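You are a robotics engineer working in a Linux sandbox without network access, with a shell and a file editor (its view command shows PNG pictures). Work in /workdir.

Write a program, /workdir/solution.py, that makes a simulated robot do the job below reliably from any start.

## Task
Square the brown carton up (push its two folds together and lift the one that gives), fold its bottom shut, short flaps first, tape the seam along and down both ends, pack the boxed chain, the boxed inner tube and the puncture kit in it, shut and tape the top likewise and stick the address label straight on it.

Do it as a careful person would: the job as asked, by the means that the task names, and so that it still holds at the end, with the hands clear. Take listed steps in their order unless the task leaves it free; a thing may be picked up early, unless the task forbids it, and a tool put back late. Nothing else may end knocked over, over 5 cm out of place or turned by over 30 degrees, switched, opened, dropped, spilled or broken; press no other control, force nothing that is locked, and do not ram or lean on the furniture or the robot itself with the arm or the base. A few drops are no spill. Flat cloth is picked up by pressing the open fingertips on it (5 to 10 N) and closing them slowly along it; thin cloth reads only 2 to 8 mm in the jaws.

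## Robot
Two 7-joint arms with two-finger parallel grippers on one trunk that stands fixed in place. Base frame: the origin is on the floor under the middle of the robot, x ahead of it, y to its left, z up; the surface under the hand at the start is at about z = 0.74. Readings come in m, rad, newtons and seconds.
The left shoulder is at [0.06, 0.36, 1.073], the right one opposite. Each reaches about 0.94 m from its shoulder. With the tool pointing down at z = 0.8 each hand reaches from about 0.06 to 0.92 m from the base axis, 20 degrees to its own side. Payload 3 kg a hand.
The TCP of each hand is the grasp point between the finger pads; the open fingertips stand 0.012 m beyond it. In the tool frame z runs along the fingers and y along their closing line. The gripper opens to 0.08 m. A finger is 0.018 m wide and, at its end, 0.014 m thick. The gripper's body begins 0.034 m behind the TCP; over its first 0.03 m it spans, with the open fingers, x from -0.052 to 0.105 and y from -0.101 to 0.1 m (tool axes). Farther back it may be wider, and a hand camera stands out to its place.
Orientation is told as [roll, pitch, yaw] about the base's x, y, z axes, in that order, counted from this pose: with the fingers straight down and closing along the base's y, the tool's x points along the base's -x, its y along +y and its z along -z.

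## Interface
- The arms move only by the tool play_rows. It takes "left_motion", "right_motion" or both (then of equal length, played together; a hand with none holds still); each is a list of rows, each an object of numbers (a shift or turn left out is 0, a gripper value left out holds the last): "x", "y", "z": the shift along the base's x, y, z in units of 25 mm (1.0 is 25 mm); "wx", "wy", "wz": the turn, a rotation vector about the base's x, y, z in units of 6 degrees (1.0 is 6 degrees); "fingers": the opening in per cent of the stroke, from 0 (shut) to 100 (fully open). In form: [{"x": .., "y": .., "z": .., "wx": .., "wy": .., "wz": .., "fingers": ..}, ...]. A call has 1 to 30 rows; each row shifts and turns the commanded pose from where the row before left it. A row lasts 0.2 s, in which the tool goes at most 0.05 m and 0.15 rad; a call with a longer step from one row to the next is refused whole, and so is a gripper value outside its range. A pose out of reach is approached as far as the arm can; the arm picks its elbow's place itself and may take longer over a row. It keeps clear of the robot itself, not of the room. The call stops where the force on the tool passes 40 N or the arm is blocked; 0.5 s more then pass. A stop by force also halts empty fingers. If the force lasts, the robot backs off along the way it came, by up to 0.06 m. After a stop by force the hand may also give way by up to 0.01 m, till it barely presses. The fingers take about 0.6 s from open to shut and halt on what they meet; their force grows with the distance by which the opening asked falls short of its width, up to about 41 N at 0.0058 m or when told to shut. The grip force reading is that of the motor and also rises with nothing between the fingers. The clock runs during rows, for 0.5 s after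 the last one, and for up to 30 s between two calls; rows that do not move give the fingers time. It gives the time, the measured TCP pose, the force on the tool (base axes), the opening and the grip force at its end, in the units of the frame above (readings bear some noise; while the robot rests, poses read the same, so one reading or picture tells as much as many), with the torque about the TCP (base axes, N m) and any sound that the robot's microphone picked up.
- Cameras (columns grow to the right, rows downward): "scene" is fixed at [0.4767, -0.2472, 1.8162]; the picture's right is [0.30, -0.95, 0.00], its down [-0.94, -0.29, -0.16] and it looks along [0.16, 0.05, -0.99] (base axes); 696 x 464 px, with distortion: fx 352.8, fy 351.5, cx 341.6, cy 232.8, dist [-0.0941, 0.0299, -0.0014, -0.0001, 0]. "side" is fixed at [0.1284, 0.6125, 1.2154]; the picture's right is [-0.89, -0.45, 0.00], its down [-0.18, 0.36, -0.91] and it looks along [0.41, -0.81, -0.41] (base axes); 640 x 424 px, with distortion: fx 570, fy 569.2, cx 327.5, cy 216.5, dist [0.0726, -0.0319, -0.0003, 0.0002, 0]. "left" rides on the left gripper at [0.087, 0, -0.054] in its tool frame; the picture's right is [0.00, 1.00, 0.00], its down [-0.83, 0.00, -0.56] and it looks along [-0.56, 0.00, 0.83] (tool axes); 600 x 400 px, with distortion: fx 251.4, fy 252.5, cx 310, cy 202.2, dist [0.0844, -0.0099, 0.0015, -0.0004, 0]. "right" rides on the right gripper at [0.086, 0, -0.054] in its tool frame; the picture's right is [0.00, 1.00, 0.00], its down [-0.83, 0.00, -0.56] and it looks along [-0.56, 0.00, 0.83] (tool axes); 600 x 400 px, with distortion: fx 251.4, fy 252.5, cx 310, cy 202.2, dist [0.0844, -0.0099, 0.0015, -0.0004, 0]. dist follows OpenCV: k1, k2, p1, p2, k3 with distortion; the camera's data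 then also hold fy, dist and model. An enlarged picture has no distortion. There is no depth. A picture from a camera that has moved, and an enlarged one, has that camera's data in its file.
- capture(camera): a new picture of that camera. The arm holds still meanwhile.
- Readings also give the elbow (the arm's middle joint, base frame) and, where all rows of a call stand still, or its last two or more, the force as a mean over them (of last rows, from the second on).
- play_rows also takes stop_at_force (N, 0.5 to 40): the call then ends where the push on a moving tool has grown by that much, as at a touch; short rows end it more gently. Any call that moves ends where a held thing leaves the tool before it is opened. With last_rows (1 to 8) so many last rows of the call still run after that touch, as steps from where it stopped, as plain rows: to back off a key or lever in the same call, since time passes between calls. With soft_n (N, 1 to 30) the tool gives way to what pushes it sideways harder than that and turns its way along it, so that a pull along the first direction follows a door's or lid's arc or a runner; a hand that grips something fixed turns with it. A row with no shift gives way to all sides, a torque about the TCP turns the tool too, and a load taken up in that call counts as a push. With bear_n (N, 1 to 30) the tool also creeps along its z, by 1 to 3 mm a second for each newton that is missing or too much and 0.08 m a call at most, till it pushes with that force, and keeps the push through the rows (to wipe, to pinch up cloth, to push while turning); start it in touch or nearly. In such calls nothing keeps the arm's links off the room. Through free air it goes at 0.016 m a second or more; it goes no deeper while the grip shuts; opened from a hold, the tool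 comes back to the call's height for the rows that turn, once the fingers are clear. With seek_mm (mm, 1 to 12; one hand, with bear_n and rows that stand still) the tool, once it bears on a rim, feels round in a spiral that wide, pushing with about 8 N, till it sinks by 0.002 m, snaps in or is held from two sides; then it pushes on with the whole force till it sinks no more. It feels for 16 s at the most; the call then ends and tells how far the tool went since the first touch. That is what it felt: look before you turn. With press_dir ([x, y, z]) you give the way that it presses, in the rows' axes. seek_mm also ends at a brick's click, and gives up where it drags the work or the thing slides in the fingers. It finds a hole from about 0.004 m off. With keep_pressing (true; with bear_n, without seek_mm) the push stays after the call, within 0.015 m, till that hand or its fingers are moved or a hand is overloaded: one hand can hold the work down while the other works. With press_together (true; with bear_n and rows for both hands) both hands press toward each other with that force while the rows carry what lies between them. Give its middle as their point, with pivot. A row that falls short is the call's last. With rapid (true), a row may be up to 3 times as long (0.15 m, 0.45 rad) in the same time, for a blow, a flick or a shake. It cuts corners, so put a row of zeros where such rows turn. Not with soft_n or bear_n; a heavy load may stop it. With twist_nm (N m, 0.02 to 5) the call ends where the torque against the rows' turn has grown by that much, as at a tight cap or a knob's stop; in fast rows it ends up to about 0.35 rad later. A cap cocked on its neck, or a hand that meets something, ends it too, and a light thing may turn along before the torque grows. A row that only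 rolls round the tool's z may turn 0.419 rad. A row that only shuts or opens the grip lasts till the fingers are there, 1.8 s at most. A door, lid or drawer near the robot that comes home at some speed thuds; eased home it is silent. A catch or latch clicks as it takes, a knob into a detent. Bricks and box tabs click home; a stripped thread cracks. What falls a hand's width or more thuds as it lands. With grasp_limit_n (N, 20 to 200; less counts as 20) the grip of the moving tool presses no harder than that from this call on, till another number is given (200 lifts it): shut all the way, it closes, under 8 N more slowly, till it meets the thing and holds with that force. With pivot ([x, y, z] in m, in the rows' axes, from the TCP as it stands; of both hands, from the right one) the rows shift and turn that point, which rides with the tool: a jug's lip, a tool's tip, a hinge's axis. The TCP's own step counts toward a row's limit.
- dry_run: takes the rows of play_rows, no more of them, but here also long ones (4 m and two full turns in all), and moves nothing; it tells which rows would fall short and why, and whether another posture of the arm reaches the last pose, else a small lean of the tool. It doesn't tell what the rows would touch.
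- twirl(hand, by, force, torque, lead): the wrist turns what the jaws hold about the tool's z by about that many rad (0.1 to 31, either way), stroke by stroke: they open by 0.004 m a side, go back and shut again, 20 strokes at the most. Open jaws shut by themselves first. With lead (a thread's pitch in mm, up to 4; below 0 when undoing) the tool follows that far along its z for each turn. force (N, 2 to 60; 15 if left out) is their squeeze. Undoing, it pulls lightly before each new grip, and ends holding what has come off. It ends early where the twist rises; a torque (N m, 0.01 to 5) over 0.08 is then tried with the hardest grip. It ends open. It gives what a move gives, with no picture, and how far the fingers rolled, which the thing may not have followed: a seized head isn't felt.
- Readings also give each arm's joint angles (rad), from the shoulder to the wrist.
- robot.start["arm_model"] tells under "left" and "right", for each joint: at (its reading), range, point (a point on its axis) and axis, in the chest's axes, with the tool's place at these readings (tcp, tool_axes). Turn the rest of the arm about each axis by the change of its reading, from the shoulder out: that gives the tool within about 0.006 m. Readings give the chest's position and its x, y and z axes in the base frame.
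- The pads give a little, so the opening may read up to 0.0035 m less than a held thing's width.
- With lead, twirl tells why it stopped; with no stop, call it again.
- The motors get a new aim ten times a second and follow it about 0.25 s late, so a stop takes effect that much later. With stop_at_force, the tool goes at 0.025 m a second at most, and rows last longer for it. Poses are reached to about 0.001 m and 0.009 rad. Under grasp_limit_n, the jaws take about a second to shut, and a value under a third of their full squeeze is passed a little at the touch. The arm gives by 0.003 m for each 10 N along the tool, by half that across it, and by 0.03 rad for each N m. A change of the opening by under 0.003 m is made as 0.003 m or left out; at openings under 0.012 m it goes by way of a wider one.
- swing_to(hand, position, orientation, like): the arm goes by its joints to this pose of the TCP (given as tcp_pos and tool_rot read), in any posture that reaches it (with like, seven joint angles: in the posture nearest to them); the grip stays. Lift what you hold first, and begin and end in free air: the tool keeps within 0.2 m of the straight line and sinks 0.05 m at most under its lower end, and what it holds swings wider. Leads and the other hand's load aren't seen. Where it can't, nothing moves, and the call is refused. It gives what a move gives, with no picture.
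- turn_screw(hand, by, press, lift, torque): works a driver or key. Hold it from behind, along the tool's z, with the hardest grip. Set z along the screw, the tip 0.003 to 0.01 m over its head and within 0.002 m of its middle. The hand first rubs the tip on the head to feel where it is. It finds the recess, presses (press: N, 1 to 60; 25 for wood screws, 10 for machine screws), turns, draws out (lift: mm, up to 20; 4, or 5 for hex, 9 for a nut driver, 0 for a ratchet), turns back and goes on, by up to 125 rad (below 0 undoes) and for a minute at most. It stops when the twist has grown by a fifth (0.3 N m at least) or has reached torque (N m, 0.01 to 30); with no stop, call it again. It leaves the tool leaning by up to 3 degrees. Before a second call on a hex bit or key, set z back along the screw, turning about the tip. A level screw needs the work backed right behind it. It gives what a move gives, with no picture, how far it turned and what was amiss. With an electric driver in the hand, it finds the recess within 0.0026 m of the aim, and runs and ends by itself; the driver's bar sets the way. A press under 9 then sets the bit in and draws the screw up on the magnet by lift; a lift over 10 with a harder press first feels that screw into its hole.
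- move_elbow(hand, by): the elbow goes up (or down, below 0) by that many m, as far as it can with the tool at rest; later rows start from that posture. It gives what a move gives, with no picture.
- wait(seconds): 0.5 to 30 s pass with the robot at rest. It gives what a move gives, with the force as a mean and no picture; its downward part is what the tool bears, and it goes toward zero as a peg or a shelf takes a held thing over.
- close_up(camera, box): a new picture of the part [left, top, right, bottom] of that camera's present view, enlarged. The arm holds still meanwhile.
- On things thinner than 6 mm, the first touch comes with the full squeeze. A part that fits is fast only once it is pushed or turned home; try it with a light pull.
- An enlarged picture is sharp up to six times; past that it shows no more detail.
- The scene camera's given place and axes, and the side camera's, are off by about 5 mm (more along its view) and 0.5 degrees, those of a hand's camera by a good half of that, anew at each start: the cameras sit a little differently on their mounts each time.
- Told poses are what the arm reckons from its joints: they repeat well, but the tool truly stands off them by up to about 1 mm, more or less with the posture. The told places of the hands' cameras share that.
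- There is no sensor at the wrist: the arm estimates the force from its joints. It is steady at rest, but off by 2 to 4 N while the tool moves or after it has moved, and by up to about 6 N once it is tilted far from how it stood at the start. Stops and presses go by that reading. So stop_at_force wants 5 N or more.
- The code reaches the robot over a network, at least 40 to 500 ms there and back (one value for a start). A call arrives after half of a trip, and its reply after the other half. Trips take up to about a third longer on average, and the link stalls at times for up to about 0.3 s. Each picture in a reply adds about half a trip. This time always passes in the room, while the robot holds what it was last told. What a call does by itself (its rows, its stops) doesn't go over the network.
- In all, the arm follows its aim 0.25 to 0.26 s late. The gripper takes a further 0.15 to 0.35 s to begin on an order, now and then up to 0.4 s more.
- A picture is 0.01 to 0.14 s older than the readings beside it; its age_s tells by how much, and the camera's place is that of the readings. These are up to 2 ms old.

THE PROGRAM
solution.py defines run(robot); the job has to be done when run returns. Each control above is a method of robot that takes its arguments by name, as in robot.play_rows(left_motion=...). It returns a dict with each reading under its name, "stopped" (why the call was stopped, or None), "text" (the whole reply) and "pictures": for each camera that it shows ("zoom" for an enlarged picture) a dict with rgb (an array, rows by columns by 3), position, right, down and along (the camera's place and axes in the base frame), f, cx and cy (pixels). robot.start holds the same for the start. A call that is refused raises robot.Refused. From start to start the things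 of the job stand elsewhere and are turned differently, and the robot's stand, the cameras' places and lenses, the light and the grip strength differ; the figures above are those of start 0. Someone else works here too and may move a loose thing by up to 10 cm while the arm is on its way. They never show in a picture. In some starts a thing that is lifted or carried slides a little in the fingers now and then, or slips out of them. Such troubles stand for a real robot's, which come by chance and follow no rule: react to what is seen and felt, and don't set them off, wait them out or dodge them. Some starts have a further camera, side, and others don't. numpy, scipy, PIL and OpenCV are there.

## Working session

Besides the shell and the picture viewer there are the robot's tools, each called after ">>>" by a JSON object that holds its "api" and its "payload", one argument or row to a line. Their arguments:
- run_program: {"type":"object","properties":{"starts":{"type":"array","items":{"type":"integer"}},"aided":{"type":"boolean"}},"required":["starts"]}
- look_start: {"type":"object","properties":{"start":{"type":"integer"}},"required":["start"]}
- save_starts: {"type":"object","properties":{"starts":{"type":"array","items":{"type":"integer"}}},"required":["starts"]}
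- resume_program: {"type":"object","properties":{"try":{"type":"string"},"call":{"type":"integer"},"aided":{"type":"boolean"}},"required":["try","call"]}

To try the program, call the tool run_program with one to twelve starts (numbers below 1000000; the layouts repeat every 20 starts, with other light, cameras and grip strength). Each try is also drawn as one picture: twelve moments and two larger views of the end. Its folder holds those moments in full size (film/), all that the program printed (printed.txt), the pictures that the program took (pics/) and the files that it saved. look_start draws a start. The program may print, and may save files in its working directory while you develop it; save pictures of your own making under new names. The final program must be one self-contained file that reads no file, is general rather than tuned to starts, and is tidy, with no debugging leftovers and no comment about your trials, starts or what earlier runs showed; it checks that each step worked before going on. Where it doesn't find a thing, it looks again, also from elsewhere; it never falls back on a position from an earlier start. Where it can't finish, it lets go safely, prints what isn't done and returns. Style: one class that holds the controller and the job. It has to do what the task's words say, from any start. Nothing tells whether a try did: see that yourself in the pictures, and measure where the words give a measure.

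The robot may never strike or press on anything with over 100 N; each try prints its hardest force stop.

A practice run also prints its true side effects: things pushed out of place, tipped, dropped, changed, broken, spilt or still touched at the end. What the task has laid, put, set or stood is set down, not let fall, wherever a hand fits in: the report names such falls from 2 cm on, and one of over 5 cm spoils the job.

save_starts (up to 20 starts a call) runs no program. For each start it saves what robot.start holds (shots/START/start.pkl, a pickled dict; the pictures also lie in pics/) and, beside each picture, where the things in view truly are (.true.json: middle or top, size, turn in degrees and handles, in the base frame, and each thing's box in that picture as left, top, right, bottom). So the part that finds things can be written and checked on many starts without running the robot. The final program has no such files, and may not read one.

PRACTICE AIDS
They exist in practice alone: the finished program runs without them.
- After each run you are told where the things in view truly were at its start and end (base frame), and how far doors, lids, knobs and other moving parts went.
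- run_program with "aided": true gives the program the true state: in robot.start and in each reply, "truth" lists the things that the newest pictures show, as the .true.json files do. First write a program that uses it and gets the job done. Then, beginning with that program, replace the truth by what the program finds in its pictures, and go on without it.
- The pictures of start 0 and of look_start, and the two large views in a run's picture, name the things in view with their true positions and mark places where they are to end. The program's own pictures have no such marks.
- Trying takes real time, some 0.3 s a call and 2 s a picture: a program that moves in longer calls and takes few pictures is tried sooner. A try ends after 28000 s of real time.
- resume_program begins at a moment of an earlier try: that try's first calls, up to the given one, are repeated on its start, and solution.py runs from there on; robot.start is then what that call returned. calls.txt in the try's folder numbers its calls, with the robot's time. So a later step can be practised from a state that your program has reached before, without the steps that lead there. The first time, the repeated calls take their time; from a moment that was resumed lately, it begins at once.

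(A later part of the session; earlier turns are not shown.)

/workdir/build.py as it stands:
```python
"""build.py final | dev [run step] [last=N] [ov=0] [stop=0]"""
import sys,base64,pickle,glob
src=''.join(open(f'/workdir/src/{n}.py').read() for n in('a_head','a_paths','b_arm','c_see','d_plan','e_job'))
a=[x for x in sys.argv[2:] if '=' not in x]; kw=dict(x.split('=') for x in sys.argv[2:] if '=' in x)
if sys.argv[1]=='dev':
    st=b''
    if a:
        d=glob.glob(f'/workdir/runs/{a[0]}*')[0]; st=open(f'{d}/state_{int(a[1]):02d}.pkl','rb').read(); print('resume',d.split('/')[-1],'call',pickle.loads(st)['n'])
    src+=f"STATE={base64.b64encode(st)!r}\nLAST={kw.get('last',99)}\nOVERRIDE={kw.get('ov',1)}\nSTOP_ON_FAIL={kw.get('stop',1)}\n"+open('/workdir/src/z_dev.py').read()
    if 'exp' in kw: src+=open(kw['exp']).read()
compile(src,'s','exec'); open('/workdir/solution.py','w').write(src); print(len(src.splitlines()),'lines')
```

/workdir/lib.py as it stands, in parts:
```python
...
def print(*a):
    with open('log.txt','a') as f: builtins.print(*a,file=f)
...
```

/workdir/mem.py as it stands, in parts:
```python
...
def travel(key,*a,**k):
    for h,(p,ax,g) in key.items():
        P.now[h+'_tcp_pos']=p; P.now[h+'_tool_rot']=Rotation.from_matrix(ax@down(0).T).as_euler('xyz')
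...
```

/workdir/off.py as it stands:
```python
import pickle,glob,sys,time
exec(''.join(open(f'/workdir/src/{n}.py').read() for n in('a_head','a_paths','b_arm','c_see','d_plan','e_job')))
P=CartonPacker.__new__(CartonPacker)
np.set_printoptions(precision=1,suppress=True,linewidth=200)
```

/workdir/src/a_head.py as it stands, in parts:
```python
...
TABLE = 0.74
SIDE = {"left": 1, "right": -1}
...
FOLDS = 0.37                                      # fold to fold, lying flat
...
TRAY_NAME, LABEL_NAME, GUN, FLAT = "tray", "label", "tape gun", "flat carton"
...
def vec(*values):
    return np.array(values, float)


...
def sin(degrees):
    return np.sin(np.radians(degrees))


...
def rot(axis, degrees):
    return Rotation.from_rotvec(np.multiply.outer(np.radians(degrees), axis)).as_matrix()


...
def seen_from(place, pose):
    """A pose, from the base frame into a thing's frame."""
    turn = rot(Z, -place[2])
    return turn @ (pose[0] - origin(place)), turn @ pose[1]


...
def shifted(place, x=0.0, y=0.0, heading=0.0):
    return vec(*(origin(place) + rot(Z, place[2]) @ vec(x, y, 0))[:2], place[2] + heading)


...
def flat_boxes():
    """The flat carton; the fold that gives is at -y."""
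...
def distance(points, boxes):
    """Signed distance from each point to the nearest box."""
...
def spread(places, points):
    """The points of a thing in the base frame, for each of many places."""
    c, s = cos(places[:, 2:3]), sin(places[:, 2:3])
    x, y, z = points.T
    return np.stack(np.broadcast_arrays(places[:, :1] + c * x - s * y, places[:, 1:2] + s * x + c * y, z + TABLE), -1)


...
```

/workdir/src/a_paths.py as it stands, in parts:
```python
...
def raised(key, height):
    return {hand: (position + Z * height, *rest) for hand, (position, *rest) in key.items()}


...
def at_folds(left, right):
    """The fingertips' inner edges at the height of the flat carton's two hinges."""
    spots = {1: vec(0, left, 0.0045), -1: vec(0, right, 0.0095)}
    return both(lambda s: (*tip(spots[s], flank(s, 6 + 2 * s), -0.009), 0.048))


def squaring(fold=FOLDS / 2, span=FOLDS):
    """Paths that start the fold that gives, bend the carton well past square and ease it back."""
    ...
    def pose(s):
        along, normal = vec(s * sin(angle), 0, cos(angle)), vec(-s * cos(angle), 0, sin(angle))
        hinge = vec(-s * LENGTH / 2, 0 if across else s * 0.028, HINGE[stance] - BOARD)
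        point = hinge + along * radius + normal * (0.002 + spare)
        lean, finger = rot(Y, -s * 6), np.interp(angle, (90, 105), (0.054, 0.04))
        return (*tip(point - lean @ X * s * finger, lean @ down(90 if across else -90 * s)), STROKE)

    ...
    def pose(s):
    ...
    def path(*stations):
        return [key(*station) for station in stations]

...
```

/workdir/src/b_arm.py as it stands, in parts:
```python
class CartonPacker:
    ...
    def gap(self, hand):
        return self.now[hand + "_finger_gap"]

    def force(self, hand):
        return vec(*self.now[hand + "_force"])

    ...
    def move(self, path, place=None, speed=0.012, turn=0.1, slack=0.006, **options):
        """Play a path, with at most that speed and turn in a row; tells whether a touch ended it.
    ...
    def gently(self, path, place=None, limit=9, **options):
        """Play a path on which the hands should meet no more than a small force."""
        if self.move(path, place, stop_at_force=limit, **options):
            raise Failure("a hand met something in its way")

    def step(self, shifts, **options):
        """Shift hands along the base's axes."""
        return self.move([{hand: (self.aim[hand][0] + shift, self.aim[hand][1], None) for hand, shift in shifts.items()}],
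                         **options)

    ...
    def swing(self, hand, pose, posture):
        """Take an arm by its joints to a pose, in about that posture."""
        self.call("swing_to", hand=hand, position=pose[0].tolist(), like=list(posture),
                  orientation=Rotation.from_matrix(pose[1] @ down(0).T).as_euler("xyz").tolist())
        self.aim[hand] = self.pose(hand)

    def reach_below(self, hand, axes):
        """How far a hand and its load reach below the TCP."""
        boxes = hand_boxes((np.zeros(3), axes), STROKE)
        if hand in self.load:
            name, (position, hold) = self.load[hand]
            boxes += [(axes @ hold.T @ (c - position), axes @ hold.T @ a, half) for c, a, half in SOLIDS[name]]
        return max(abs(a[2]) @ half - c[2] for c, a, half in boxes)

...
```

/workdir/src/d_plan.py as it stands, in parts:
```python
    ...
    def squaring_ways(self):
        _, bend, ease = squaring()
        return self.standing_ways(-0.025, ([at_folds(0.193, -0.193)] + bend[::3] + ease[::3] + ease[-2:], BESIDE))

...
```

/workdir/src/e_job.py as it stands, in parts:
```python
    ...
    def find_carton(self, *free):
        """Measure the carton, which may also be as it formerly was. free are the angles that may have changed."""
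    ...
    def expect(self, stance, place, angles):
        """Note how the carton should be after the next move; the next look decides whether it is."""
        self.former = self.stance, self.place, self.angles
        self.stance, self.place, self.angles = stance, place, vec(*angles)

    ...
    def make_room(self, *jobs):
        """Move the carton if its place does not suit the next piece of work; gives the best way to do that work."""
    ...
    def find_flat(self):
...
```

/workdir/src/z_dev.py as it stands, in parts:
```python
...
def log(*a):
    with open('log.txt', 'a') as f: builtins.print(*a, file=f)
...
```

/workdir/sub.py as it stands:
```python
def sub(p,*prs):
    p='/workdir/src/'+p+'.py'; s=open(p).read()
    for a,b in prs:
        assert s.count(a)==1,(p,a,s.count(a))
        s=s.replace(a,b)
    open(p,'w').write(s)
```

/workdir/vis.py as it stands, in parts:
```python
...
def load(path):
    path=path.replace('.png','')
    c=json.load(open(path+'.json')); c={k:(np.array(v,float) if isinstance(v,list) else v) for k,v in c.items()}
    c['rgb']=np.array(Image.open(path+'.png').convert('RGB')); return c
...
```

```bash
cd /workdir && python3 - <<'E'
from sub import sub
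sub('d_plan',
('''            return lambda some: np.concatenate([distance(spread(part, points), boxes).min(1) / 0.02
                                                for part in np.array_split(some, 1 + len(some) // 50)])
''','''            return lambda some: distance(spread(some, points), boxes).min(1) / 0.02
'''),
('''            hopeful = rating >= min(0, rating.max() - 0.3)
            rating[hopeful] = np.minimum(rating[hopeful], test(places[hopeful]))
''','''            hopeful = np.flatnonzero(rating >= min(0, rating.max() - 0.3))
            for part in np.array_split(hopeful, 1 + len(hopeful) // 300):
                rating[part] = np.minimum(rating[part], test(places[part]))
'''))
sub('a_head',
('''    """The boards of the squared carton.
''','''    """The boards of the carton.
'''),
('''    boards = []
    slant = rot(Z, angles[4])
''','''    if stance == FLAT:
        return flat_boxes()
    boards, slant = [], rot(Z, angles[4])
'''))
sub('e_job',
('''        self.place, self.stance, self.angles = shifted(self.place, 0, left - fold - 0.025), "lying", vec(0, 0, 0, 0, -9)
        self.find_carton(4)
        if abs(self.angles[4]) > 25:
''','''        self.expect("lying", shifted(self.place, 0, left - fold - 0.025), (0, 0, 0, 0, -9))
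        self.find_carton(4)
        if self.stance == FLAT or abs(self.angles[4]) > 25:
'''))
sub('z_dev',
('''builtins.print(self.n, f"t{r.get('time', 0):.0f}",''','''builtins.print(self.n, f"t{r.get('time', 0):.0f}/{time.time() - self.t0:.0f}",'''))
E
python3 mem.py runs/062_start0 | tail -5
cat > exp_sq.py <<'E'

def experiment(self):
    fold = FOLDS / 2
    self.find_flat(); self.make_room(self.squaring_ways())
    for dl, dr in TRIALS:
        def nudged(path): return [{h: (p + Z * {'left': dl, 'right': dr}[h] / 1000, *rest) for h, (p, *rest) in key.items()} for key in path]
        beside = nudged([at_folds(fold + 0.007, -fold - 0.007)])[0]
        self.travel(raised(beside, 0.04), self.place)
        self.gently([beside], self.place)
        self.move(nudged([at_folds(fold - 0.001, -fold - 0.007)]), self.place, 0.004)
        self.move(nudged([{"right": at_folds(0, 0.015 - fold)["right"]}]), self.place, 0.002, stop_at_force=8)
        left, right = ((p + axes @ vec(-0.009, 0, 0.012))[1] for p, axes in (seen_from(self.place, self.pose(hand)) for hand in SIDE))
        start, bend, ease = squaring(left, left - right)
        out = []
        for key in nudged(start[:5]):
            self.move([key], self.place, 0.01, 0.06)
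            out.append((self.truth['brown carton back wall']['now'], np.round(self.force('left'))[1:].tolist(), np.round(self.force('right'))[1:].tolist()))
        log('TRIAL', dl, dr, round((left - right) * 1000, 1), out)
        self.move(nudged(start[:4][::-1]) + [beside], self.place, 0.01, 0.06)
        self.find_flat(); log('   rest', self.truth['brown carton back wall']['now'])
TRIALS = [(0, 0), (0, 1.2), (0, -1.2), (-1, 0), (1.2, 0), (1.2, 1.2), (1.2, -1.2), (0, 0)]
E
python3 build.py dev 062_start15 1 ov=0 exp=exp_sq.py
```

```text
survey 308 MB peak 217 now 28.4s
[ 460. -246.   -4.]
plan1 308 MB peak 220 now 32.9s
[ 670. -190.  -24.]
plan2 308 MB peak 220 now 63.5s
resume 062_start15 call 16
1826 lines
```

>>> {"api": "resume_program", "payload": {
  "try": "062_start15",
  "call": 16,
  "aided": true
}}

```text
start 15: the program ran to its end; ended at 198 s after 132 calls; force stops 0; side effects: none; picture: runs/063_start15/film.png
truly, at the start (base frame, m): brown carton middle [0.56, -0.155, 0.742], turned -90.0 degrees; boxed chain middle [0.555, 0.12, 0.757], turned 0.0 degrees; brown carton inside top [0.52, -0.155, 0.818], turned -90.0 degrees; boxed inner tube middle [0.555, 0.2, 0.766], turned 0.0 degrees; puncture kit middle [0.555, 0.04, 0.756], turned 0.0 degrees; address label middle [0.754, -0.43, 0.815], turned -90.0 degrees; brown carton back bottom flap middle [0.476, -0.305, 0.751], turned to 0.0 degrees (shut 90.0, open 0.0); brown carton back wall middle [0.56, -0.305, 0.751], turned to 178.0 degrees (shut 90.0, open 0.0); order tray middle [0.555, 0.12, 0.747], turned -90.0 degrees; brown carton back top flap middle [0.644, -0.305, 0.751], turned to 0.0 degrees (shut 90.0, open 0.0); brown carton front bottom flap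 middle [0.476, -0.155, 0.742], turned to 0.0 degrees (shut 90.0, open 0.0); folded orange t-shirt middle [0.81, 0.207, 0.771], turned -89.0 degrees; brown carton left bottom flap middle [0.48, -0.12, 0.748], turned to 0.0 degrees (shut 90.0, open 0.0); brown carton left wall middle [0.56, -0.12, 0.748], turned to 2.0 degrees (shut 90.0, open 0.0); brown carton front top flap middle [0.644, -0.155, 0.742], turned to 0.0 degrees (shut 90.0, open 0.0); folded orange t-shirt middle [0.818, 0.212, 0.75], turned -91.0 degrees
truly, at the end (base frame, m): brown carton middle [0.544, -0.14, 0.742], turned -94.0 degrees; boxed chain middle [0.556, 0.125, 0.757], turned 0.0 degrees; brown carton inside top [0.505, -0.137, 0.818], turned -94.0 degrees; boxed inner tube middle [0.556, 0.204, 0.766], turned 0.0 degrees; puncture kit middle [0.555, 0.045, 0.756], turned 0.0 degrees; address label middle [0.754, -0.43, 0.815], turned -90.0 degrees; brown carton left wall middle [0.547, -0.105, 0.748], turned to 2.0 degrees (shut 90.0, open 0.0); brown carton right wall middle [0.531, -0.325, 0.744], turned to 2.0 degrees (shut 90.0, open 0.0); brown carton left bottom flap middle [0.467, -0.099, 0.748], turned to 0.0 degrees (shut 90.0, open 0.0); brown carton back wall middle [0.533, -0.29, 0.751], turned to 178.0 degrees (shut 90.0, open 0.0); brown carton left top flap middle [0.626, -0.111, 0.748], turned to 0.0 degrees (shut 90.0, open 0.0); brown carton right bottom flap middle [0.451, -0.319, 0.744], turned to 0.0 degrees (shut 90.0, open 0.0); brown carton right top flap middle [0.61, -0.331, 0.744], turned to -0.0 degrees (shut 90.0, open 0.0); brown carton front bottom flap middle [0.461, -0.134, 0.742], turned to 0.1 degrees (shut 90.0, open 0.0); brown carton back bottom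 flap middle [0.45, -0.284, 0.751], turned to 0.0 degrees (shut 90.0, open 0.0); brown carton front top flap middle [0.628, -0.146, 0.742], turned to 0.0 degrees (shut 90.0, open 0.0)
truly, parts that move: brown carton back bottom flap turns from 90 (shut) to 0 (open) degrees: 0 at the start, 0 to 0 on the way, 0 at the end; brown carton back wall turns from 90 (shut) to 0 (open) degrees: 178 at the start, 170 to 178 on the way, 178 at the end; brown carton back top flap turns from 90 (shut) to 0 (open) degrees: 0 at the start, 0 to 0 on the way, 0 at the end; brown carton front bottom flap turns from 90 (shut) to 0 (open) degrees: 0 at the start, 0 to 0.1 on the way, 0.1 at the end; brown carton left bottom flap turns from 90 (shut) to 0 (open) degrees: 0 at the start, 0 to 0 on the way, 0 at the end; brown carton left wall turns from 90 (shut) to 0 (open) degrees: 2 at the start, 2 to 10 on the way, 2 at the end; brown carton front top flap turns from 90 (shut) to 0 (open) degrees: 0 at the start, 0 to 0 on the way, 0 at the end; brown carton left top flap turns from 90 (shut) to 0 (open) degrees: 0 at the start, 0 to 0 on the way, 0 at the end
```

```bash
cd /workdir; cat $(ls -d runs/063*)/log.txt | cut -c1-330
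```

```text
   rec[20] flat carton (0.560,-0.230,-0.8) q0.32 err [-0.4 -0.3 -0.8]
   plan (0.560,-0.230,-0.8) -> (0.530,-0.260,-4.0) [0.53] 6s
   rec[28] flat carton (0.528,-0.259,-2.9) q0.32 err [-2.8 -0.9  1.1]
   room 0.53 21
   stop call 33 experiment: stopped in row 8 (right hand): the force on the tool changed by as much as was asked; the commanded pose now lies on the row's lin
TRIAL 0 0 369.0 [(178.0, [6.0, 4.0], [-7.0, -1.0]), (176.2, [10.0, 3.0], [-12.0, -1.0]), (174.1, [11.0, 3.0], [-13.0, -1.0]), (172.3, [12.0, 4.0], [-13.0, -0.0]), (170.3, [9.0, 3.0], [-12.0, -0.0])]
   rec[43] flat carton (0.532,-0.254,-3.8) q0.31 err [-1.6 -0.6 -0.8]
   rest 178.0
   stop call 48 experiment: stopped in row 9 (right hand): the force on the tool changed by as much as was asked; the commanded pose now lies on the row's lin
TRIAL 0 1.2 369.6 [(178.0, [4.0, 1.0], [-6.0, -1.0]), (178.0, [7.0, 2.0], [-10.0, -1.0]), (178.0, [10.0, 3.0], [-11.0, -0.0]), (177.9, [10.0, 4.0], [-12.0, -2.0]), (177.9, [10.0, 4.0], [-12.0, 1.0])]
   rec[58] flat carton (0.531,-0.247,-3.0) q0.31 err [-3.9 -0.2 -0. ]
   rest 178.0
   stop call 63 experiment: stopped in row 9 (right hand): the force on the tool changed by as much as was asked; the commanded pose now lies on the row's lin
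TRIAL 0 -1.2 369.1 [(178.0, [3.0, 2.0], [-6.0, 0.0]), (176.3, [8.0, 3.0], [-10.0, -1.0]), (174.4, [12.0, 3.0], [-14.0, -2.0]), (172.5, [12.0, 4.0], [-12.0, -1.0]), (170.6, [11.0, 2.0], [-11.0, -0.0])]
   rec[73] flat carton (0.534,-0.240,-4.0) q0.31 err [-1.7 -0.2 -1. ]
   rest 178.0
   stop call 78 experiment: stopped in row 8 (right hand): the force on the tool changed by as much as was asked; the commanded pose now lies on the row's lin
TRIAL -1 0 369.3 [(178.0, [4.0, 1.0], [-6.0, -1.0]), (178.0, [9.0, 3.0], [-10.0, -1.0]), (174.2, [11.0, 3.0], [-14.0, 0.0]), (172.2, [11.0, 3.0], [-13.0, -0.0]), (170.3, [9.0, 3.0], [-9.0, -0.0])]
   rec[88] flat carton (0.532,-0.234,-3.3) q0.31 err [-3.1 -0.5  0.7]
   rest 178.0
   stop call 93 experiment: stopped in row 8 (right hand): the force on the tool changed by as much as was asked; the commanded pose now lies on the row's lin
TRIAL 1.2 0 369.1 [(178.0, [5.0, 2.0], [-6.0, -1.0]), (177.9, [10.0, 1.0], [-12.0, -0.0]), (174.1, [12.0, 2.0], [-13.0, 1.0]), (172.3, [11.0, 1.0], [-12.0, -0.0]), (170.2, [10.0, 1.0], [-12.0, 1.0])]
   rec[103] flat carton (0.535,-0.228,-4.2) q0.31 err [-1.2 -0.6 -1.2]
   rest 178.0
   stop call 108 experiment: stopped in row 8 (right hand): the force on the tool changed by as much as was asked; the commanded pose now lies on the row's lin
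TRIAL 1.2 1.2 369.4 [(178.0, [5.0, 3.0], [-7.0, -0.0]), (177.9, [10.0, 4.0], [-13.0, -1.0]), (177.9, [12.0, 3.0], [-14.0, -1.0]), (177.9, [12.0, 4.0], [-15.0, -1.0]), (177.9, [11.0, 3.0], [-11.0, 0.0])]
   rec[118] flat carton (0.534,-0.223,-4.0) q0.31 err [-3.2  1.2 -0. ]
   rest 178.0
   stop call 123 experiment: stopped in row 7 (right hand): the force on the tool changed by as much as was asked; the commanded pose now lies on the row's lin
TRIAL 1.2 -1.2 369.6 [(178.0, [4.0, 1.0], [-8.0, -0.0]), (175.9, [8.0, 3.0], [-14.0, -2.0]), (173.6, [10.0, 2.0], [-14.0, -1.0]), (171.8, [10.0, 2.0], [-13.0, 0.0]), (170.0, [10.0, 2.0], [-11.0, -0.0])]
   rec[133] flat carton (0.535,-0.219,-4.0) q0.31 err [-3.1 -1.7 -0. ]
   rest 178.0
   stop call 138 experiment: stopped in row 7 (right hand): the force on the tool changed by as much as was asked; the commanded pose now lies on the row's lin
TRIAL 0 0 369.1 [(178.0, [6.0, 2.0], [-10.0, 1.0]), (176.3, [9.0, 3.0], [-14.0, -1.0]), (174.0, [11.0, 3.0], [-16.0, 0.0]), (172.1, [11.0, 3.0], [-15.0, 1.0]), (170.2, [11.0, 3.0], [-12.0, 1.0])]
   rec[148] flat carton (0.537,-0.216,-5.2) q0.31 err [-1.6 -0.9 -1.2]
   rest 178.0
END call 148 t198 real 191
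```

```bash
cd /workdir && sed -i 's/^TRIALS = .*/TRIALS = [(0, -2), (0, -3), (0, -4), (-1, -2), (1.5, -2.5), (0, -5)]/' exp_sq.py && python3 build.py dev 062_start15 1 ov=0 exp=exp_sq.py
```

```text
resume 062_start15 call 16
1826 lines
```

>>> {"api": "resume_program", "payload": {
  "try": "062_start15",
  "call": 16,
  "aided": true
}}

```text
start 15: the program ran to its end; ended at 159 s after 102 calls; force stops 0; side effects: none; picture: runs/064_start15/film.png
truly, at the start (base frame, m): brown carton middle [0.56, -0.155, 0.742], turned -90.0 degrees; boxed chain middle [0.555, 0.12, 0.757], turned 0.0 degrees; brown carton inside top [0.52, -0.155, 0.818], turned -90.0 degrees; boxed inner tube middle [0.555, 0.2, 0.766], turned 0.0 degrees; puncture kit middle [0.555, 0.04, 0.756], turned 0.0 degrees; address label middle [0.754, -0.43, 0.815], turned -90.0 degrees; brown carton back bottom flap middle [0.476, -0.305, 0.751], turned to 0.0 degrees (shut 90.0, open 0.0); brown carton back wall middle [0.56, -0.305, 0.751], turned to 178.0 degrees (shut 90.0, open 0.0); order tray middle [0.555, 0.12, 0.747], turned -90.0 degrees; brown carton back top flap middle [0.644, -0.305, 0.751], turned to 0.0 degrees (shut 90.0, open 0.0); brown carton front bottom flap middle [0.476, -0.155, 0.742], turned to 0.0 degrees (shut 90.0, open 0.0); folded orange t-shirt middle [0.81, 0.207, 0.771], turned -89.0 degrees; brown carton left bottom flap middle [0.48, -0.12, 0.748], turned to 0.0 degrees (shut 90.0, open 0.0); brown carton left wall middle [0.56, -0.12, 0.748], turned to 2.0 degrees (shut 90.0, open 0.0); brown carton front top flap middle [0.644, -0.155, 0.742], turned to 0.0 degrees (shut 90.0, open 0.0); folded orange t-shirt middle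 [0.818, 0.212, 0.75], turned -91.0 degrees
truly, at the end (base frame, m): brown carton middle [0.542, -0.144, 0.742], turned -94.0 degrees; boxed chain middle [0.555, 0.121, 0.757], turned 0.0 degrees; brown carton inside top [0.503, -0.141, 0.818], turned -94.0 degrees; boxed inner tube middle [0.555, 0.201, 0.766], turned 0.0 degrees; puncture kit middle [0.555, 0.041, 0.756], turned 0.0 degrees; address label middle [0.754, -0.43, 0.815], turned -90.0 degrees; brown carton left wall middle [0.545, -0.109, 0.748], turned to 2.0 degrees (shut 90.0, open 0.0); brown carton right wall middle [0.529, -0.329, 0.744], turned to 2.0 degrees (shut 90.0, open 0.0); brown carton left bottom flap middle [0.465, -0.103, 0.748], turned to 0.0 degrees (shut 90.0, open 0.0); brown carton left top flap middle [0.625, -0.115, 0.748], turned to 0.0 degrees (shut 90.0, open 0.0); brown carton back wall middle [0.531, -0.294, 0.751], turned to 178.0 degrees (shut 90.0, open 0.0); brown carton right bottom flap middle [0.449, -0.323, 0.744], turned to 0.0 degrees (shut 90.0, open 0.0); brown carton right top flap middle [0.609, -0.335, 0.744], turned to -0.0 degrees (shut 90.0, open 0.0); brown carton front bottom flap middle [0.459, -0.138, 0.742], turned to 0.1 degrees (shut 90.0, open 0.0); brown carton front top flap middle [0.626, -0.15, 0.742], turned to 0.0 degrees (shut 90.0, open 0.0); brown carton back bottom flap middle [0.448, -0.288, 0.751], turned to 0.0 degrees (shut 90.0, open 0.0)
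truly, parts that move: brown carton back bottom flap turns from 90 (shut) to 0 (open) degrees: 0 at the start, 0 to 0 on the way, 0 at the end; brown carton back wall turns from 90 (shut) to 0 (open) degrees: 178 at the start, 170.4 to 178 on the way, 178 at the end; brown carton back top flap turns from 90 (shut) to 0 (open) degrees: 0 at the start, 0 to 0 on the way, 0 at the end; brown carton front bottom flap turns from 90 (shut) to 0 (open) degrees: 0 at the start, 0 to 0.1 on the way, 0.1 at the end; brown carton left bottom flap turns from 90 (shut) to 0 (open) degrees: 0 at the start, 0 to 0 on the way, 0 at the end; brown carton left wall turns from 90 (shut) to 0 (open) degrees: 2 at the start, 2 to 9.6 on the way, 2 at the end; brown carton front top flap turns from 90 (shut) to 0 (open) degrees: 0 at the start, 0 to 0 on the way, 0 at the end; brown carton right wall turns from 90 (shut) to 0 (open) degrees: 2 at the start, 2 to 9.6 on the way, 2 at the end
```

```bash
cd /workdir; grep "TRIAL\|END\|Error\|Fail" $(ls -d runs/064*)/log.txt | cut -c1-330
```

```text
TRIAL 0 -2 369.2 [(178.0, [4.0, 2.0], [-6.0, -2.0]), (178.0, [10.0, 4.0], [-12.0, -1.0]), (178.0, [11.0, 4.0], [-13.0, -2.0]), (177.9, [12.0, 4.0], [-12.0, -2.0]), (177.9, [10.0, 2.0], [-10.0, -1.0])]
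TRIAL 0 -3 369.3 [(178.0, [3.0, 2.0], [-6.0, 1.0]), (178.0, [9.0, 3.0], [-10.0, -0.0]), (178.0, [11.0, 3.0], [-12.0, -2.0]), (177.9, [13.0, 4.0], [-13.0, 1.0]), (177.9, [12.0, 3.0], [-11.0, -1.0])]
TRIAL 0 -4 369.4 [(178.0, [4.0, 2.0], [-5.0, -2.0]), (178.0, [7.0, 2.0], [-9.0, -1.0]), (178.0, [11.0, 3.0], [-12.0, -1.0]), (178.0, [12.0, 2.0], [-13.0, -2.0]), (177.9, [11.0, 3.0], [-9.0, -0.0])]
TRIAL -1 -2 369.6 [(178.0, [4.0, 1.0], [-6.0, 0.0]), (177.1, [9.0, 2.0], [-10.0, -1.0]), (173.7, [10.0, 2.0], [-13.0, -1.0]), (171.9, [11.0, 2.0], [-11.0, -1.0]), (170.4, [9.0, 2.0], [-8.0, -2.0])]
TRIAL 1.5 -2.5 369.5 [(178.0, [3.0, 2.0], [-6.0, -1.0]), (178.0, [8.0, 3.0], [-10.0, -1.0]), (177.9, [10.0, 3.0], [-11.0, 0.0]), (177.9, [12.0, 3.0], [-12.0, 1.0]), (177.9, [10.0, 2.0], [-11.0, 0.0])]
TRIAL 0 -5 369.3 [(178.0, [5.0, 3.0], [-6.0, -1.0]), (178.0, [8.0, 1.0], [-11.0, -2.0]), (178.0, [12.0, 3.0], [-15.0, -1.0]), (178.0, [12.0, 2.0], [-14.0, -0.0]), (178.0, [12.0, 3.0], [-12.0, -1.0])]
END call 118 t159 real 129
```

```bash
cd /workdir && python3 - <<'E'
from sub import sub
sub('a_paths',
('def squaring(fold=FOLDS / 2, span=FOLDS):','def squaring(fold=FOLDS / 2, span=FOLDS, effort=1.0):'),
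('''(8, 12, 14, 14, 12, 5, 3, 0)) / 1000''','''(8, 12, 14, 14, 12, 5, 3, 0)) / 1000 * (effort if angle < 12 else 1)'''))
E
sed -i 's/^TRIALS = .*/TRIALS = [(0, 1.2, 1.45), (0, -2, 1.45), (0, 2.2, 1.45), (0, -3, 1.45), (-1, 1.2, 1), (-1, -3, 1), (2, 1.2, 1.45)]/; s/for dl, dr in TRIALS/for dl, dr, ef in TRIALS/; s/squaring(left, left - right)/squaring(left, left - right, ef)/; s/log(.TRIAL., dl, dr,/log("TRIAL", dl, dr, ef,/' exp_sq.py && python3 build.py dev 062_start15 1 ov=0 exp=exp_sq.py
```

```text
resume 062_start15 call 16
1826 lines
```

>>> {"api": "resume_program", "payload": {
  "try": "062_start15",
  "call": 16,
  "aided": true
}}

```text
start 15: the program ran to its end; ended at 176 s after 117 calls; force stops 0; side effects: none; picture: runs/065_start15/film.png
truly, at the start (base frame, m): brown carton middle [0.56, -0.155, 0.742], turned -90.0 degrees; boxed chain middle [0.555, 0.12, 0.757], turned 0.0 degrees; brown carton inside top [0.52, -0.155, 0.818], turned -90.0 degrees; boxed inner tube middle [0.555, 0.2, 0.766], turned 0.0 degrees; puncture kit middle [0.555, 0.04, 0.756], turned 0.0 degrees; address label middle [0.754, -0.43, 0.815], turned -90.0 degrees; brown carton back bottom flap middle [0.476, -0.305, 0.751], turned to 0.0 degrees (shut 90.0, open 0.0); brown carton back wall middle [0.56, -0.305, 0.751], turned to 178.0 degrees (shut 90.0, open 0.0); order tray middle [0.555, 0.12, 0.747], turned -90.0 degrees; brown carton back top flap middle [0.644, -0.305, 0.751], turned to 0.0 degrees (shut 90.0, open 0.0); brown carton front bottom flap middle [0.476, -0.155, 0.742], turned to 0.0 degrees (shut 90.0, open 0.0); folded orange t-shirt middle [0.81, 0.207, 0.771], turned -89.0 degrees; brown carton left bottom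 flap middle [0.48, -0.12, 0.748], turned to 0.0 degrees (shut 90.0, open 0.0); brown carton left wall middle [0.56, -0.12, 0.748], turned to 2.0 degrees (shut 90.0, open 0.0); brown carton front top flap middle [0.644, -0.155, 0.742], turned to 0.0 degrees (shut 90.0, open 0.0); folded orange t-shirt middle [0.818, 0.212, 0.75], turned -91.0 degrees
truly, at the end (base frame, m): brown carton middle [0.543, -0.136, 0.742], turned -95.0 degrees; boxed chain middle [0.555, 0.12, 0.757], turned 0.0 degrees; brown carton inside top [0.504, -0.133, 0.818], turned -95.0 degrees; boxed inner tube middle [0.555, 0.2, 0.766], turned 0.0 degrees; puncture kit middle [0.555, 0.04, 0.756], turned 0.0 degrees; address label middle [0.754, -0.43, 0.815], turned -90.0 degrees; brown carton left wall middle [0.546, -0.101, 0.748], turned to 2.0 degrees (shut 90.0, open 0.0); brown carton left bottom flap middle [0.467, -0.094, 0.748], turned to 0.0 degrees (shut 90.0, open 0.0); brown carton left top flap middle [0.626, -0.108, 0.748], turned to 0.0 degrees (shut 90.0, open 0.0); brown carton right wall middle [0.527, -0.321, 0.744], turned to 2.0 degrees (shut 90.0, open 0.0); brown carton back wall middle [0.53, -0.286, 0.751], turned to 178.0 degrees (shut 90.0, open 0.0); brown carton front bottom flap middle [0.46, -0.129, 0.742], turned to 0.1 degrees (shut 90.0, open 0.0); brown carton front top flap middle [0.627, -0.143, 0.742], turned to 0.0 degrees (shut 90.0, open 0.0); brown carton right bottom flap middle [0.448, -0.314, 0.744], turned to 0.0 degrees (shut 90.0, open 0.0); brown carton right top flap middle [0.607, -0.327, 0.744], turned to -0.0 degrees (shut 90.0, open 0.0); brown carton back bottom flap middle [0.447, -0.278, 0.751], turned to 0.0 degrees (shut 90.0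, open 0.0)
truly, parts that move: brown carton back bottom flap turns from 90 (shut) to 0 (open) degrees: 0 at the start, 0 to 0 on the way, 0 at the end; brown carton back wall turns from 90 (shut) to 0 (open) degrees: 178 at the start, 170 to 178 on the way, 178 at the end; brown carton back top flap turns from 90 (shut) to 0 (open) degrees: 0 at the start, 0 to 0 on the way, 0 at the end; brown carton front bottom flap turns from 90 (shut) to 0 (open) degrees: 0 at the start, 0 to 0.1 on the way, 0.1 at the end; brown carton left bottom flap turns from 90 (shut) to 0 (open) degrees: 0 at the start, 0 to 0 on the way, 0 at the end; brown carton left wall turns from 90 (shut) to 0 (open) degrees: 2 at the start, 2 to 10.1 on the way, 2 at the end; brown carton front top flap turns from 90 (shut) to 0 (open) degrees: 0 at the start, 0 to 0 on the way, 0 at the end; brown carton right wall turns from 90 (shut) to 0 (open) degrees: 2 at the start, 2 to 10 on the way, 2 at the end
```

```bash
cd /workdir; grep "TRIAL\|END\|Error\|Fail" $(ls -d runs/065*)/log.txt | cut -c1-330
```

```text
TRIAL 0 1.2 1.45 369.2 [(178.0, [10.0, 3.0], [-11.0, -1.0]), (176.1, [15.0, 3.0], [-18.0, 0.0]), (173.9, [18.0, 4.0], [-20.0, 0.0]), (172.0, [19.0, 4.0], [-21.0, 1.0]), (170.1, [18.0, 4.0], [-15.0, 0.0])]
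TRIAL 0 -2 1.45 369.2 [(178.0, [8.0, 2.0], [-10.0, -1.0]), (176.1, [14.0, 4.0], [-16.0, -1.0]), (173.8, [17.0, 4.0], [-20.0, -1.0]), (172.0, [18.0, 4.0], [-20.0, -1.0]), (170.0, [16.0, 4.0], [-16.0, -0.0])]
TRIAL 0 2.2 1.45 368.8 [(178.0, [-0.0, 2.0], [-0.0, -1.0]), (178.0, [-1.0, 1.0], [2.0, -1.0]), (178.0, [-1.0, 1.0], [1.0, -1.0]), (178.0, [-1.0, 1.0], [1.0, -1.0]), (178.0, [-1.0, 2.0], [1.0, -1.0])]
TRIAL 0 -3 1.45 369.1 [(178.0, [9.0, 3.0], [-11.0, -2.0]), (177.9, [16.0, 5.0], [-18.0, -2.0]), (177.9, [17.0, 5.0], [-21.0, -1.0]), (172.2, [18.0, 5.0], [-20.0, 0.0]), (170.2, [17.0, 4.0], [-18.0, 1.0])]
TRIAL -1 1.2 1 369.2 [(178.0, [4.0, 2.0], [-6.0, -1.0]), (176.0, [8.0, 3.0], [-11.0, -1.0]), (173.7, [10.0, 2.0], [-10.0, -1.0]), (172.0, [11.0, 2.0], [-12.0, -1.0]), (170.0, [9.0, 2.0], [-8.0, 0.0])]
TRIAL -1 -3 1 369.5 [(178.0, [6.0, 1.0], [-8.0, -1.0]), (178.0, [9.0, 2.0], [-12.0, -0.0]), (178.0, [12.0, 2.0], [-14.0, -2.0]), (174.8, [12.0, 2.0], [-13.0, -1.0]), (170.3, [12.0, 2.0], [-10.0, 1.0])]
TRIAL 2 1.2 1.45 368.6 [(178.0, [2.0, 5.0], [-4.0, -0.0]), (178.0, [2.0, 4.0], [1.0, -1.0]), (178.0, [2.0, 4.0], [0.0, -1.0]), (178.0, [1.0, 4.0], [1.0, 0.0]), (178.0, [1.0, 4.0], [0.0, -0.0])]
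END call 133 t175 real 143
```

```bash
cd /workdir && python3 - <<'E'
from sub import sub
sub('a_head',('''FOLDS = 0.37                                      # fold to fold, lying flat
''','''FOLDS, FOLD_HEIGHT = 0.37, 0.0037                 # lying flat: fold to fold, and the lower fold over the table
'''))
sub('a_paths',
('''    spots = {1: vec(0, left, 0.0045), -1: vec(0, right, 0.0095)}''','''    spots = {1: vec(0, left, FOLD_HEIGHT), -1: vec(0, right, FOLD_HEIGHT + 0.005)}'''),
('''        squeeze = np.interp(angle, (2, 4, 6, 8, 10, 15, 25, 50), (8, 12, 14, 14, 12, 5, 3, 0)) / 1000 * (effort if angle < 12 else 1)
        left = vec(0, fold - shift, 0.0045 + 0.22 * sin(roll))''','''        squeeze = np.interp(angle, (2, 4, 6, 8, 10, 15, 25, 50), (*vec(10, 15, 17, 17, 14) * effort, 6, 3, 0)) / 1000
        left = vec(0, fold - shift, FOLD_HEIGHT + 0.22 * sin(roll))'''))
sub('e_job',('squaring(left, left - right)','squaring(left, left - right, 1 + attempt / 5)'))
sub('b_arm',
('''        self.move(path, speed=speed, turn=0.14, slack=0.1)
        for hand in key:
            if abs(self.now[hand + "_joint angles"][2]) > 1.15 and hand not in self.load:
                self.raise_elbow(hand, floor)
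        self.move([path[-1], key], speed=speed, turn=0.14, slack=slack)

    def raise_elbow(self, hand, floor):
        """Undo the drift of an elbow that has swung far to one side."""
        position, axes = self.pose(hand)
        position[2] = max(position[2], floor + self.reach_below(hand, axes) + 0.05)
        self.move([{hand: (position, axes, None)}], speed=0.04, slack=0.1)
        joints = self.now[hand + "_joint angles"]
        with contextlib.suppress(self.robot.Refused):
            self.swing(hand, self.pose(hand), (0, 0.3, 0.2, joints[3], 0, *joints[5:]))
''','''        self.move(path, speed=speed, turn=0.14, slack=0.1)
        for hand in key:
            joints = self.now[hand + "_joint angles"]
            if abs(joints[4]) > 2.3 and joints[5] < 0:
                self.untwist(hand, floor + 0.1 * (hand in self.load), (0, 0.3, 0.2, joints[3], 0, 0.8, -0.8))
            elif abs(joints[2]) > 1.15 and hand not in self.load:
                self.untwist(hand, floor, (0, 0.3, 0.2, joints[3], 0, *joints[5:]))
        self.move([path[-1], key], speed=speed, turn=0.14, slack=slack)

    def untwist(self, hand, floor, posture):
        """Bring an arm whose wrist has turned over or whose elbow has drifted aside back into a handy posture."""
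        position, axes = self.pose(hand)
        position[2] = max(position[2], floor + self.reach_below(hand, axes) + 0.05)
        self.move([{hand: (position, axes, None)}], speed=0.04, slack=0.1)
        with contextlib.suppress(self.robot.Refused):
            self.swing(hand, self.pose(hand), posture)
'''))
sub('e_job',
('''            if self.load.pop(hand, None) or self.gap(hand) < 0.03:
''','''            if hand in self.load:
                with anyhow():
                    self.step({hand: Z * (TABLE - self.pose(hand)[0][2])}, slack=0.1, stop_at_force=6)
            if self.load.pop(hand, None) or self.gap(hand) < 0.03:
'''))
E
python3 - <<'E'
import pickle
for n in (14,):
    s=pickle.load(open(f'/workdir/runs/062_start9/state_{n:02d}.pkl','rb')); print(s['n'])
E
grep -h "travel" runs/06[12]_start*/trace.txt | python3 -c "
import sys,re,numpy as np
for l in sys.stdin:
    for h,q in re.findall(r' ([lr]) p\[[^]]*\] F\[[^]]*\] g\S+ q\[([^]]*)\]',l):
        q=np.array(q.split(),float)
        if q[5]<0.05 and abs(q[4])>1.5: print(l.split()[:5],h,q)
" | awk '{k=$4$5; c[k]++; if (c[k]<4) print}'
```

```text
265
['298', 't749', 'play_rows', 'travel', 'put_down'] r [-1.77  0.9   2.13  2.45  2.85 -0.57 -0.99]
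['299', 't750', 'play_rows', 'travel', 'put_down'] r [-1.78  0.89  2.13  2.45  2.85 -0.57 -0.98]
['300', 't751', 'play_rows', 'travel', 'put_down'] r [-1.78  0.89  2.13  2.46  2.84 -0.57 -0.98]
['329', 't776', 'play_rows', 'travel', 'let_go'] r [-1.95  0.77  2.17  2.51  2.83 -0.57 -1.05]
['330', 't777', 'play_rows', 'travel', 'let_go'] r [-1.97  0.76  2.17  2.5   2.86 -0.57 -1.1 ]
['331', 't779', 'play_rows', 'travel', 'let_go'] r [-1.97  0.76  2.17  2.51  2.85 -0.57 -1.11]
['341', 't790', 'play_rows', 'raise_elbow', 'travel'] r [-1.98  0.77  2.14  2.51  2.85 -0.57 -1.25]
['342', 't791', 'play_rows', 'raise_elbow', 'travel'] r [-1.98  0.77  2.15  2.51  2.85 -0.58 -1.25]
```

```bash
cd /workdir && python3 build.py dev 062_start9 14 ov=0 stop=0
```

```text
resume 062_start9 call 265
1810 lines
```

>>> {"api": "resume_program", "payload": {
  "try": "062_start9",
  "call": 265,
  "aided": true
}}

```text
start 9: the program ran to its end; ended at 947 s after 152 calls; force stops 0; side effects: none; picture: runs/066_start9/film.png
truly, at the start (base frame, m): brown carton middle [0.471, -0.064, 0.742], turned -90.0 degrees; boxed chain middle [0.463, 0.204, 0.757], turned 2.0 degrees; brown carton inside top [0.431, -0.064, 0.818], turned -90.0 degrees; boxed inner tube middle [0.461, 0.284, 0.766], turned 2.0 degrees; puncture kit middle [0.466, 0.124, 0.756], turned 2.0 degrees; address label middle [0.669, -0.331, 0.815], turned -116.0 degrees; folded orange t-shirt middle [0.71, 0.307, 0.771], turned -89.0 degrees; label feeder middle [0.693, -0.343, 0.777], turned -116.0 degrees; folded orange t-shirt middle [0.718, 0.312, 0.75], turned -91.0 degrees; brown carton back top flap middle [0.554, -0.214, 0.751], turned to 0.0 degrees (shut 90.0, open 0.0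); brown carton right top flap middle [0.55, -0.249, 0.744], turned to -0.0 degrees (shut 90.0, open 0.0); order tray middle [0.463, 0.204, 0.747], turned -88.0 degrees; brown carton back wall middle [0.47, -0.214, 0.751], turned to 178.0 degrees (shut 90.0, open 0.0); brown carton right wall middle [0.47, -0.249, 0.744], turned to 2.0 degrees (shut 90.0, open 0.0); brown carton back bottom flap middle [0.386, -0.213, 0.751], turned to 0.0 degrees (shut 90.0, open 0.0); brown carton right bottom flap middle [0.39, -0.248, 0.744], turned to -0.0 degrees (shut 90.0, open 0.0)
truly, at the end (base frame, m): brown carton middle [0.648, -0.058, 0.787], turned -26.0 degrees; boxed chain middle [0.62, -0.129, 0.801], turned -116.0 degrees; brown carton inside top [0.614, -0.127, 0.748], turned -26.0 degrees; boxed inner tube middle [0.619, -0.128, 0.766], turned -116.0 degrees; puncture kit middle [0.556, -0.099, 0.759], turned 64.0 degrees; address label middle [0.606, -0.163, 0.835], turned -115.0 degrees; red tape gun middle [0.405, -0.514, 0.769], turned -98.0 degrees; order tray middle [0.463, 0.204, 0.747], turned -88.0 degrees
truly, parts that move: brown carton back top flap turns from 90 (shut) to 0 (open) degrees: 0 at the start, -131.8 to 90.3 on the way, 90.2 at the end; brown carton right top flap turns from 90 (shut) to 0 (open) degrees: -0 at the start, -0.4 to 135.9 on the way, 90 at the end; brown carton back wall turns from 90 (shut) to 0 (open) degrees: 178 at the start, 45 to 178 on the way, 91.7 at the end; brown carton right wall turns from 90 (shut) to 0 (open) degrees: 2 at the start, 2 to 135 on the way, 88.3 at the end; brown carton back bottom flap turns from 90 (shut) to 0 (open) degrees: 0 at the start, -1.9 to 90.3 on the way, 90 at the end; brown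 carton right bottom flap turns from 90 (shut) to 0 (open) degrees: -0 at the start, -0 to 149.8 on the way, 89.7 at the end; brown carton left top flap turns from 90 (shut) to 0 (open) degrees: 0 at the start, -0.2 to 127.7 on the way, 90 at the end; brown carton front top flap turns from 90 (shut) to 0 (open) degrees: 0 at the start, -130.6 to 90.3 on the way, 90.3 at the end
The carton is packed, taped and labelled.
```

```bash
cd /workdir; cat $(ls -d runs/066*)/log.txt | grep -v "   gun" | cut -c1-200
```

```text
[14] tape the top call 265 t670 real 0
   room 1.00 
   rec[272] tape gun (0.403,-0.516,-98.8) q0.53 err [-0.1 -0.3 -0.8]
   rec[274] tape gun (0.404,-0.516,-98.3) q0.50 err [ 0.6 -0.3 -0.3]
   sag [1.5 0.7] true 90 grip 33.1
   lag [ 4.6 -1.8 -0.1] [1.7, -2.8, -4.1]
   sag [0.8 0.4] true 88 grip 32.6
   lag [ 0.2 -0.3  2.6] [-1.5, -0.7, 3.3]
   lag [-0.6 -0.6  0.6] [-3.3, 0.9, -3.7]
   text 298 travel: right row 11: joint 5, 6 at its end (1 is at the shoulder); short by 0.02 m and 0.07 rad)
   text 299 travel: right row 1: joint 5, 6 at its end (1 is at the shoulder); short by 0.019 m and 0.07 rad)
   text 300 travel: right row 1: joint 5, 6 at its end (1 is at the shoulder); short by 0.026 m and 0.087 rad)
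   text 301 travel: right row 1: joint 5, 6 at its end (1 is at the shoulder); short by 0.033 m and 0.105 rad)
   text 302 travel: right row 1: joint 5, 6 at its end (1 is at the shoulder); short by 0.03 m and 0.087 rad)
   text 303 travel: right row 1: joint 5, 6 at its end (1 is at the shoulder); short by 0.029 m and 0.087 rad)
   text 304 untwist: right row 1: joint 5, 6 at its end (1 is at the shoulder); short by 0.037 m and 0.0 rad)
   text 305 untwist: right row 1: joint 5, 6 at its end (1 is at the shoulder); short by 0.037 m and 0.0 rad)
   text 306 travel: right row 1: joint 5, 6 at its end (1 is at the shoulder); short by 0.029 m and 0.087 rad)
   FAIL a pose is out of reach ['f:1797', 'tape:1469', 'run_tape:1462', 'put_down:1353', 'travel:655', 'move:591']
   text 307 travel: right row 1: joint 5, 6 at its end (1 is at the shoulder); short by 0.005 m and 0.0 rad)
   text 308 travel: right row 1: joint 5, 6 at its end (1 is at the shoulder); short by 0.004 m and 0.017 rad)
   text 309 travel: right row 1: joint 5, 6 at its end (1 is at the shoulder); short by 0.03 m and 0.105 rad)
   text 310 travel: right row 1: joint 5, 6 at its end (1 is at the shoulder); short by 0.029 m and 0.087 rad)
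   text 311 travel: right row 1: joint 5, 6 at its end (1 is at the shoulder); short by 0.029 m and 0.087 rad)
   text 312 travel: right row 1: joint 5, 6 at its end (1 is at the shoulder); short by 0.028 m and 0.087 rad)
   text 313 untwist: right row 1: joint 5, 6 at its end (1 is at the shoulder); short by 0.037 m and 0.0 rad)
   text 314 untwist: right row 1: joint 5, 6 at its end (1 is at the shoulder); short by 0.037 m and 0.0 rad)
   text 315 travel: right row 1: joint 5, 6 at its end (1 is at the shoulder); short by 0.028 m and 0.087 rad)
   text 316 travel: right row 2: joint 5, 6 at its end (1 is at the shoulder); short by 0.032 m and 0.105 rad)
   text 317 travel: right row 1: joint 5, 6 at its end (1 is at the shoulder); short by 0.028 m and 0.087 rad)
   text 318 travel: right row 1: joint 5, 6 at its end (1 is at the shoulder); short by 0.028 m and 0.087 rad)
   text 319 travel: right row 1: joint 5, 6 at its end (1 is at the shoulder); short by 0.027 m and 0.087 rad)
   text 320 untwist: right row 1: joint 5, 6 at its end (1 is at the shoulder); short by 0.037 m and 0.0 rad)
   text 321 untwist: right row 1: joint 5, 6 at its end (1 is at the shoulder); short by 0.036 m and 0.0 rad)
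   text 322 travel: right row 1: joint 5, 6 at its end (1 is at the shoulder); short by 0.027 m and 0.087 rad)
   text 323 travel: right row 2: joint 5, 6 at its end (1 is at the shoulder); short by 0.03 m and 0.105 rad)
   text 324 travel: right row 1: joint 5, 6 at its end (1 is at the shoulder); short by 0.027 m and 0.087 rad)
   text 325 travel: right row 1: joint 5, 6 at its end (1 is at the shoulder); short by 0.031 m and 0.105 rad)
   text 326 travel: right row 1: joint 5, 6 at its end (1 is at the shoulder); short by 0.03 m and 0.105 rad)
   text 327 untwist: right row 1: joint 5, 6 at its end (1 is at the shoulder); short by 0.037 m and 0.0 rad)
   text 328 untwist: right row 1: joint 5, 6 at its end (1 is at the shoulder); short by 0.036 m and 0.0 rad)
   text 329 travel: right row 1: joint 5, 6 at its end (1 is at the shoulder); short by 0.03 m and 0.105 rad)
   stop call 330 step: stopped in row 18 (right hand): the force on the tool changed by as much as was asked; the commanded pose now lies on the row's li
   ~moved red tape gun [0.417, -0.306, 0.863] y-90.0 -> [0.427, -0.28, 0.769] y-105.0 t0 call 331
   text 333 travel: right row 6: joint 5, 6 at its end (1 is at the shoulder); short by 0.012 m and 0.105 rad)
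   text 334 travel: right row 1: joint 5, 6 at its end (1 is at the shoulder); short by 0.012 m and 0.087 rad)
   text 335 travel: right row 1: joint 5, 6 at its end (1 is at the shoulder); short by 0.013 m and 0.105 rad)
   text 336 travel: right row 1: joint 5, 6 at its end (1 is at the shoulder); short by 0.012 m and 0.105 rad)
   text 337 travel: right row 1: joint 5, 6 at its end (1 is at the shoulder); short by 0.015 m and 0.122 rad)
   text 338 travel: right row 1: joint 5, 6 at its end (1 is at the shoulder); short by 0.015 m and 0.122 rad)
   text 339 travel: right row 1: joint 5, 6 at its end (1 is at the shoulder); short by 0.015 m and 0.122 rad)
   text 340 travel: right row 1: joint 5, 6 at its end (1 is at the shoulder); short by 0.015 m and 0.122 rad)
   text 341 travel: right row 1: joint 5, 6 at its end (1 is at the shoulder); short by 0.015 m and 0.122 rad)
   text 342 travel: right row 1: joint 5, 6 at its end (1 is at the shoulder); short by 0.015 m and 0.122 rad)
   swing 344 left -> [ 0.  -0.   0.2  2.1  0.4  1.2 -1.6]
   text 345 untwist: right row 1: joint 5, 6 at its end (1 is at the shoulder); short by 0.03 m and 0.0 rad)
   text 346 untwist: right row 1: joint 5, 6 at its end (1 is at the shoulder); short by 0.03 m and 0.0 rad)
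   swing 347 right -> [-0.8 -1.   0.7  2.9  1.3  1.3  0.4]
   see[352] upright r0.018 (0.619,-0.129,-25.0) [90 90 90 90  0] q0.26 dguess [ 0 -1  1] | err [ 1.7 -0.1 -0. ] true [90. 90. 90. 90. -2.] 1s
      former upright (0.619,-0.129,-25.0) q0.19
[14] tape the top call 352 t817 real 193 retry
   see[356] upright r0.018 (0.619,-0.129,-25.0) [90 90 90 90  0] q0.26 dguess [0 0 0] | err [ 1.7 -0.1 -0. ] true [90. 90. 90. 90. -2.] 1s
   tape True seam 0.65 [0.83 0.83 0.84 0.71 0.76 0.79]
[15] put the tape gun back call 360 t827 real 205
   rec[364] tape gun None q0.08
   rec[367] tape gun (0.427,-0.280,-105.6) q0.47 err [ 0.2  0.2 -0.6]
   rec[371] tape gun (0.427,-0.279,-105.9) q0.52 err [ 0.2  0.9 -0.9]
   rec[373] tape gun (0.427,-0.281,-105.4) q0.52 err [ 0.2 -1.2 -0.4]
   rec[385] tape gun (0.406,-0.515,-97.9) q0.52 err [ 0.6 -1.   0.1]
[16] stick the label on call 385 t875 real 246
   room 1.00 
   rec[388] label (0.670,-0.330,-26.0) q0.64 err [0.6 0.7 0. ]
   swing 389 right -> [ 0.4 -0.  -0.3  2.4 -1.5  0.4  0.3]
   swing 399 right -> [ 0.5  0.  -0.3  2.2  0.   0.9 -0.3]
   see[403] upright r0.018 (0.618,-0.127,-25.9) [90 90 90 90  0] q0.29 dguess [-1  1 -1] | err [1.6 0.7 0.1] true [90. 90. 90. 90. -2.] 1s
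   label (array([  4., -36.]), np.float64(0.5)) [0.606, -0.163, 0.835] -115.0 0
   see[411] upright r0.018 (0.619,-0.127,-25.9) [90 90 90 90  0] q0.29 dguess [1 0 0] | err [2.3 0.7 0.1] true [90. 90. 90. 90. -2.] 2s
   label (array([  4., -36.]), np.float64(1.1)) [0.606, -0.163, 0.835] -115.0 0
END call 413 t947 real 306
```

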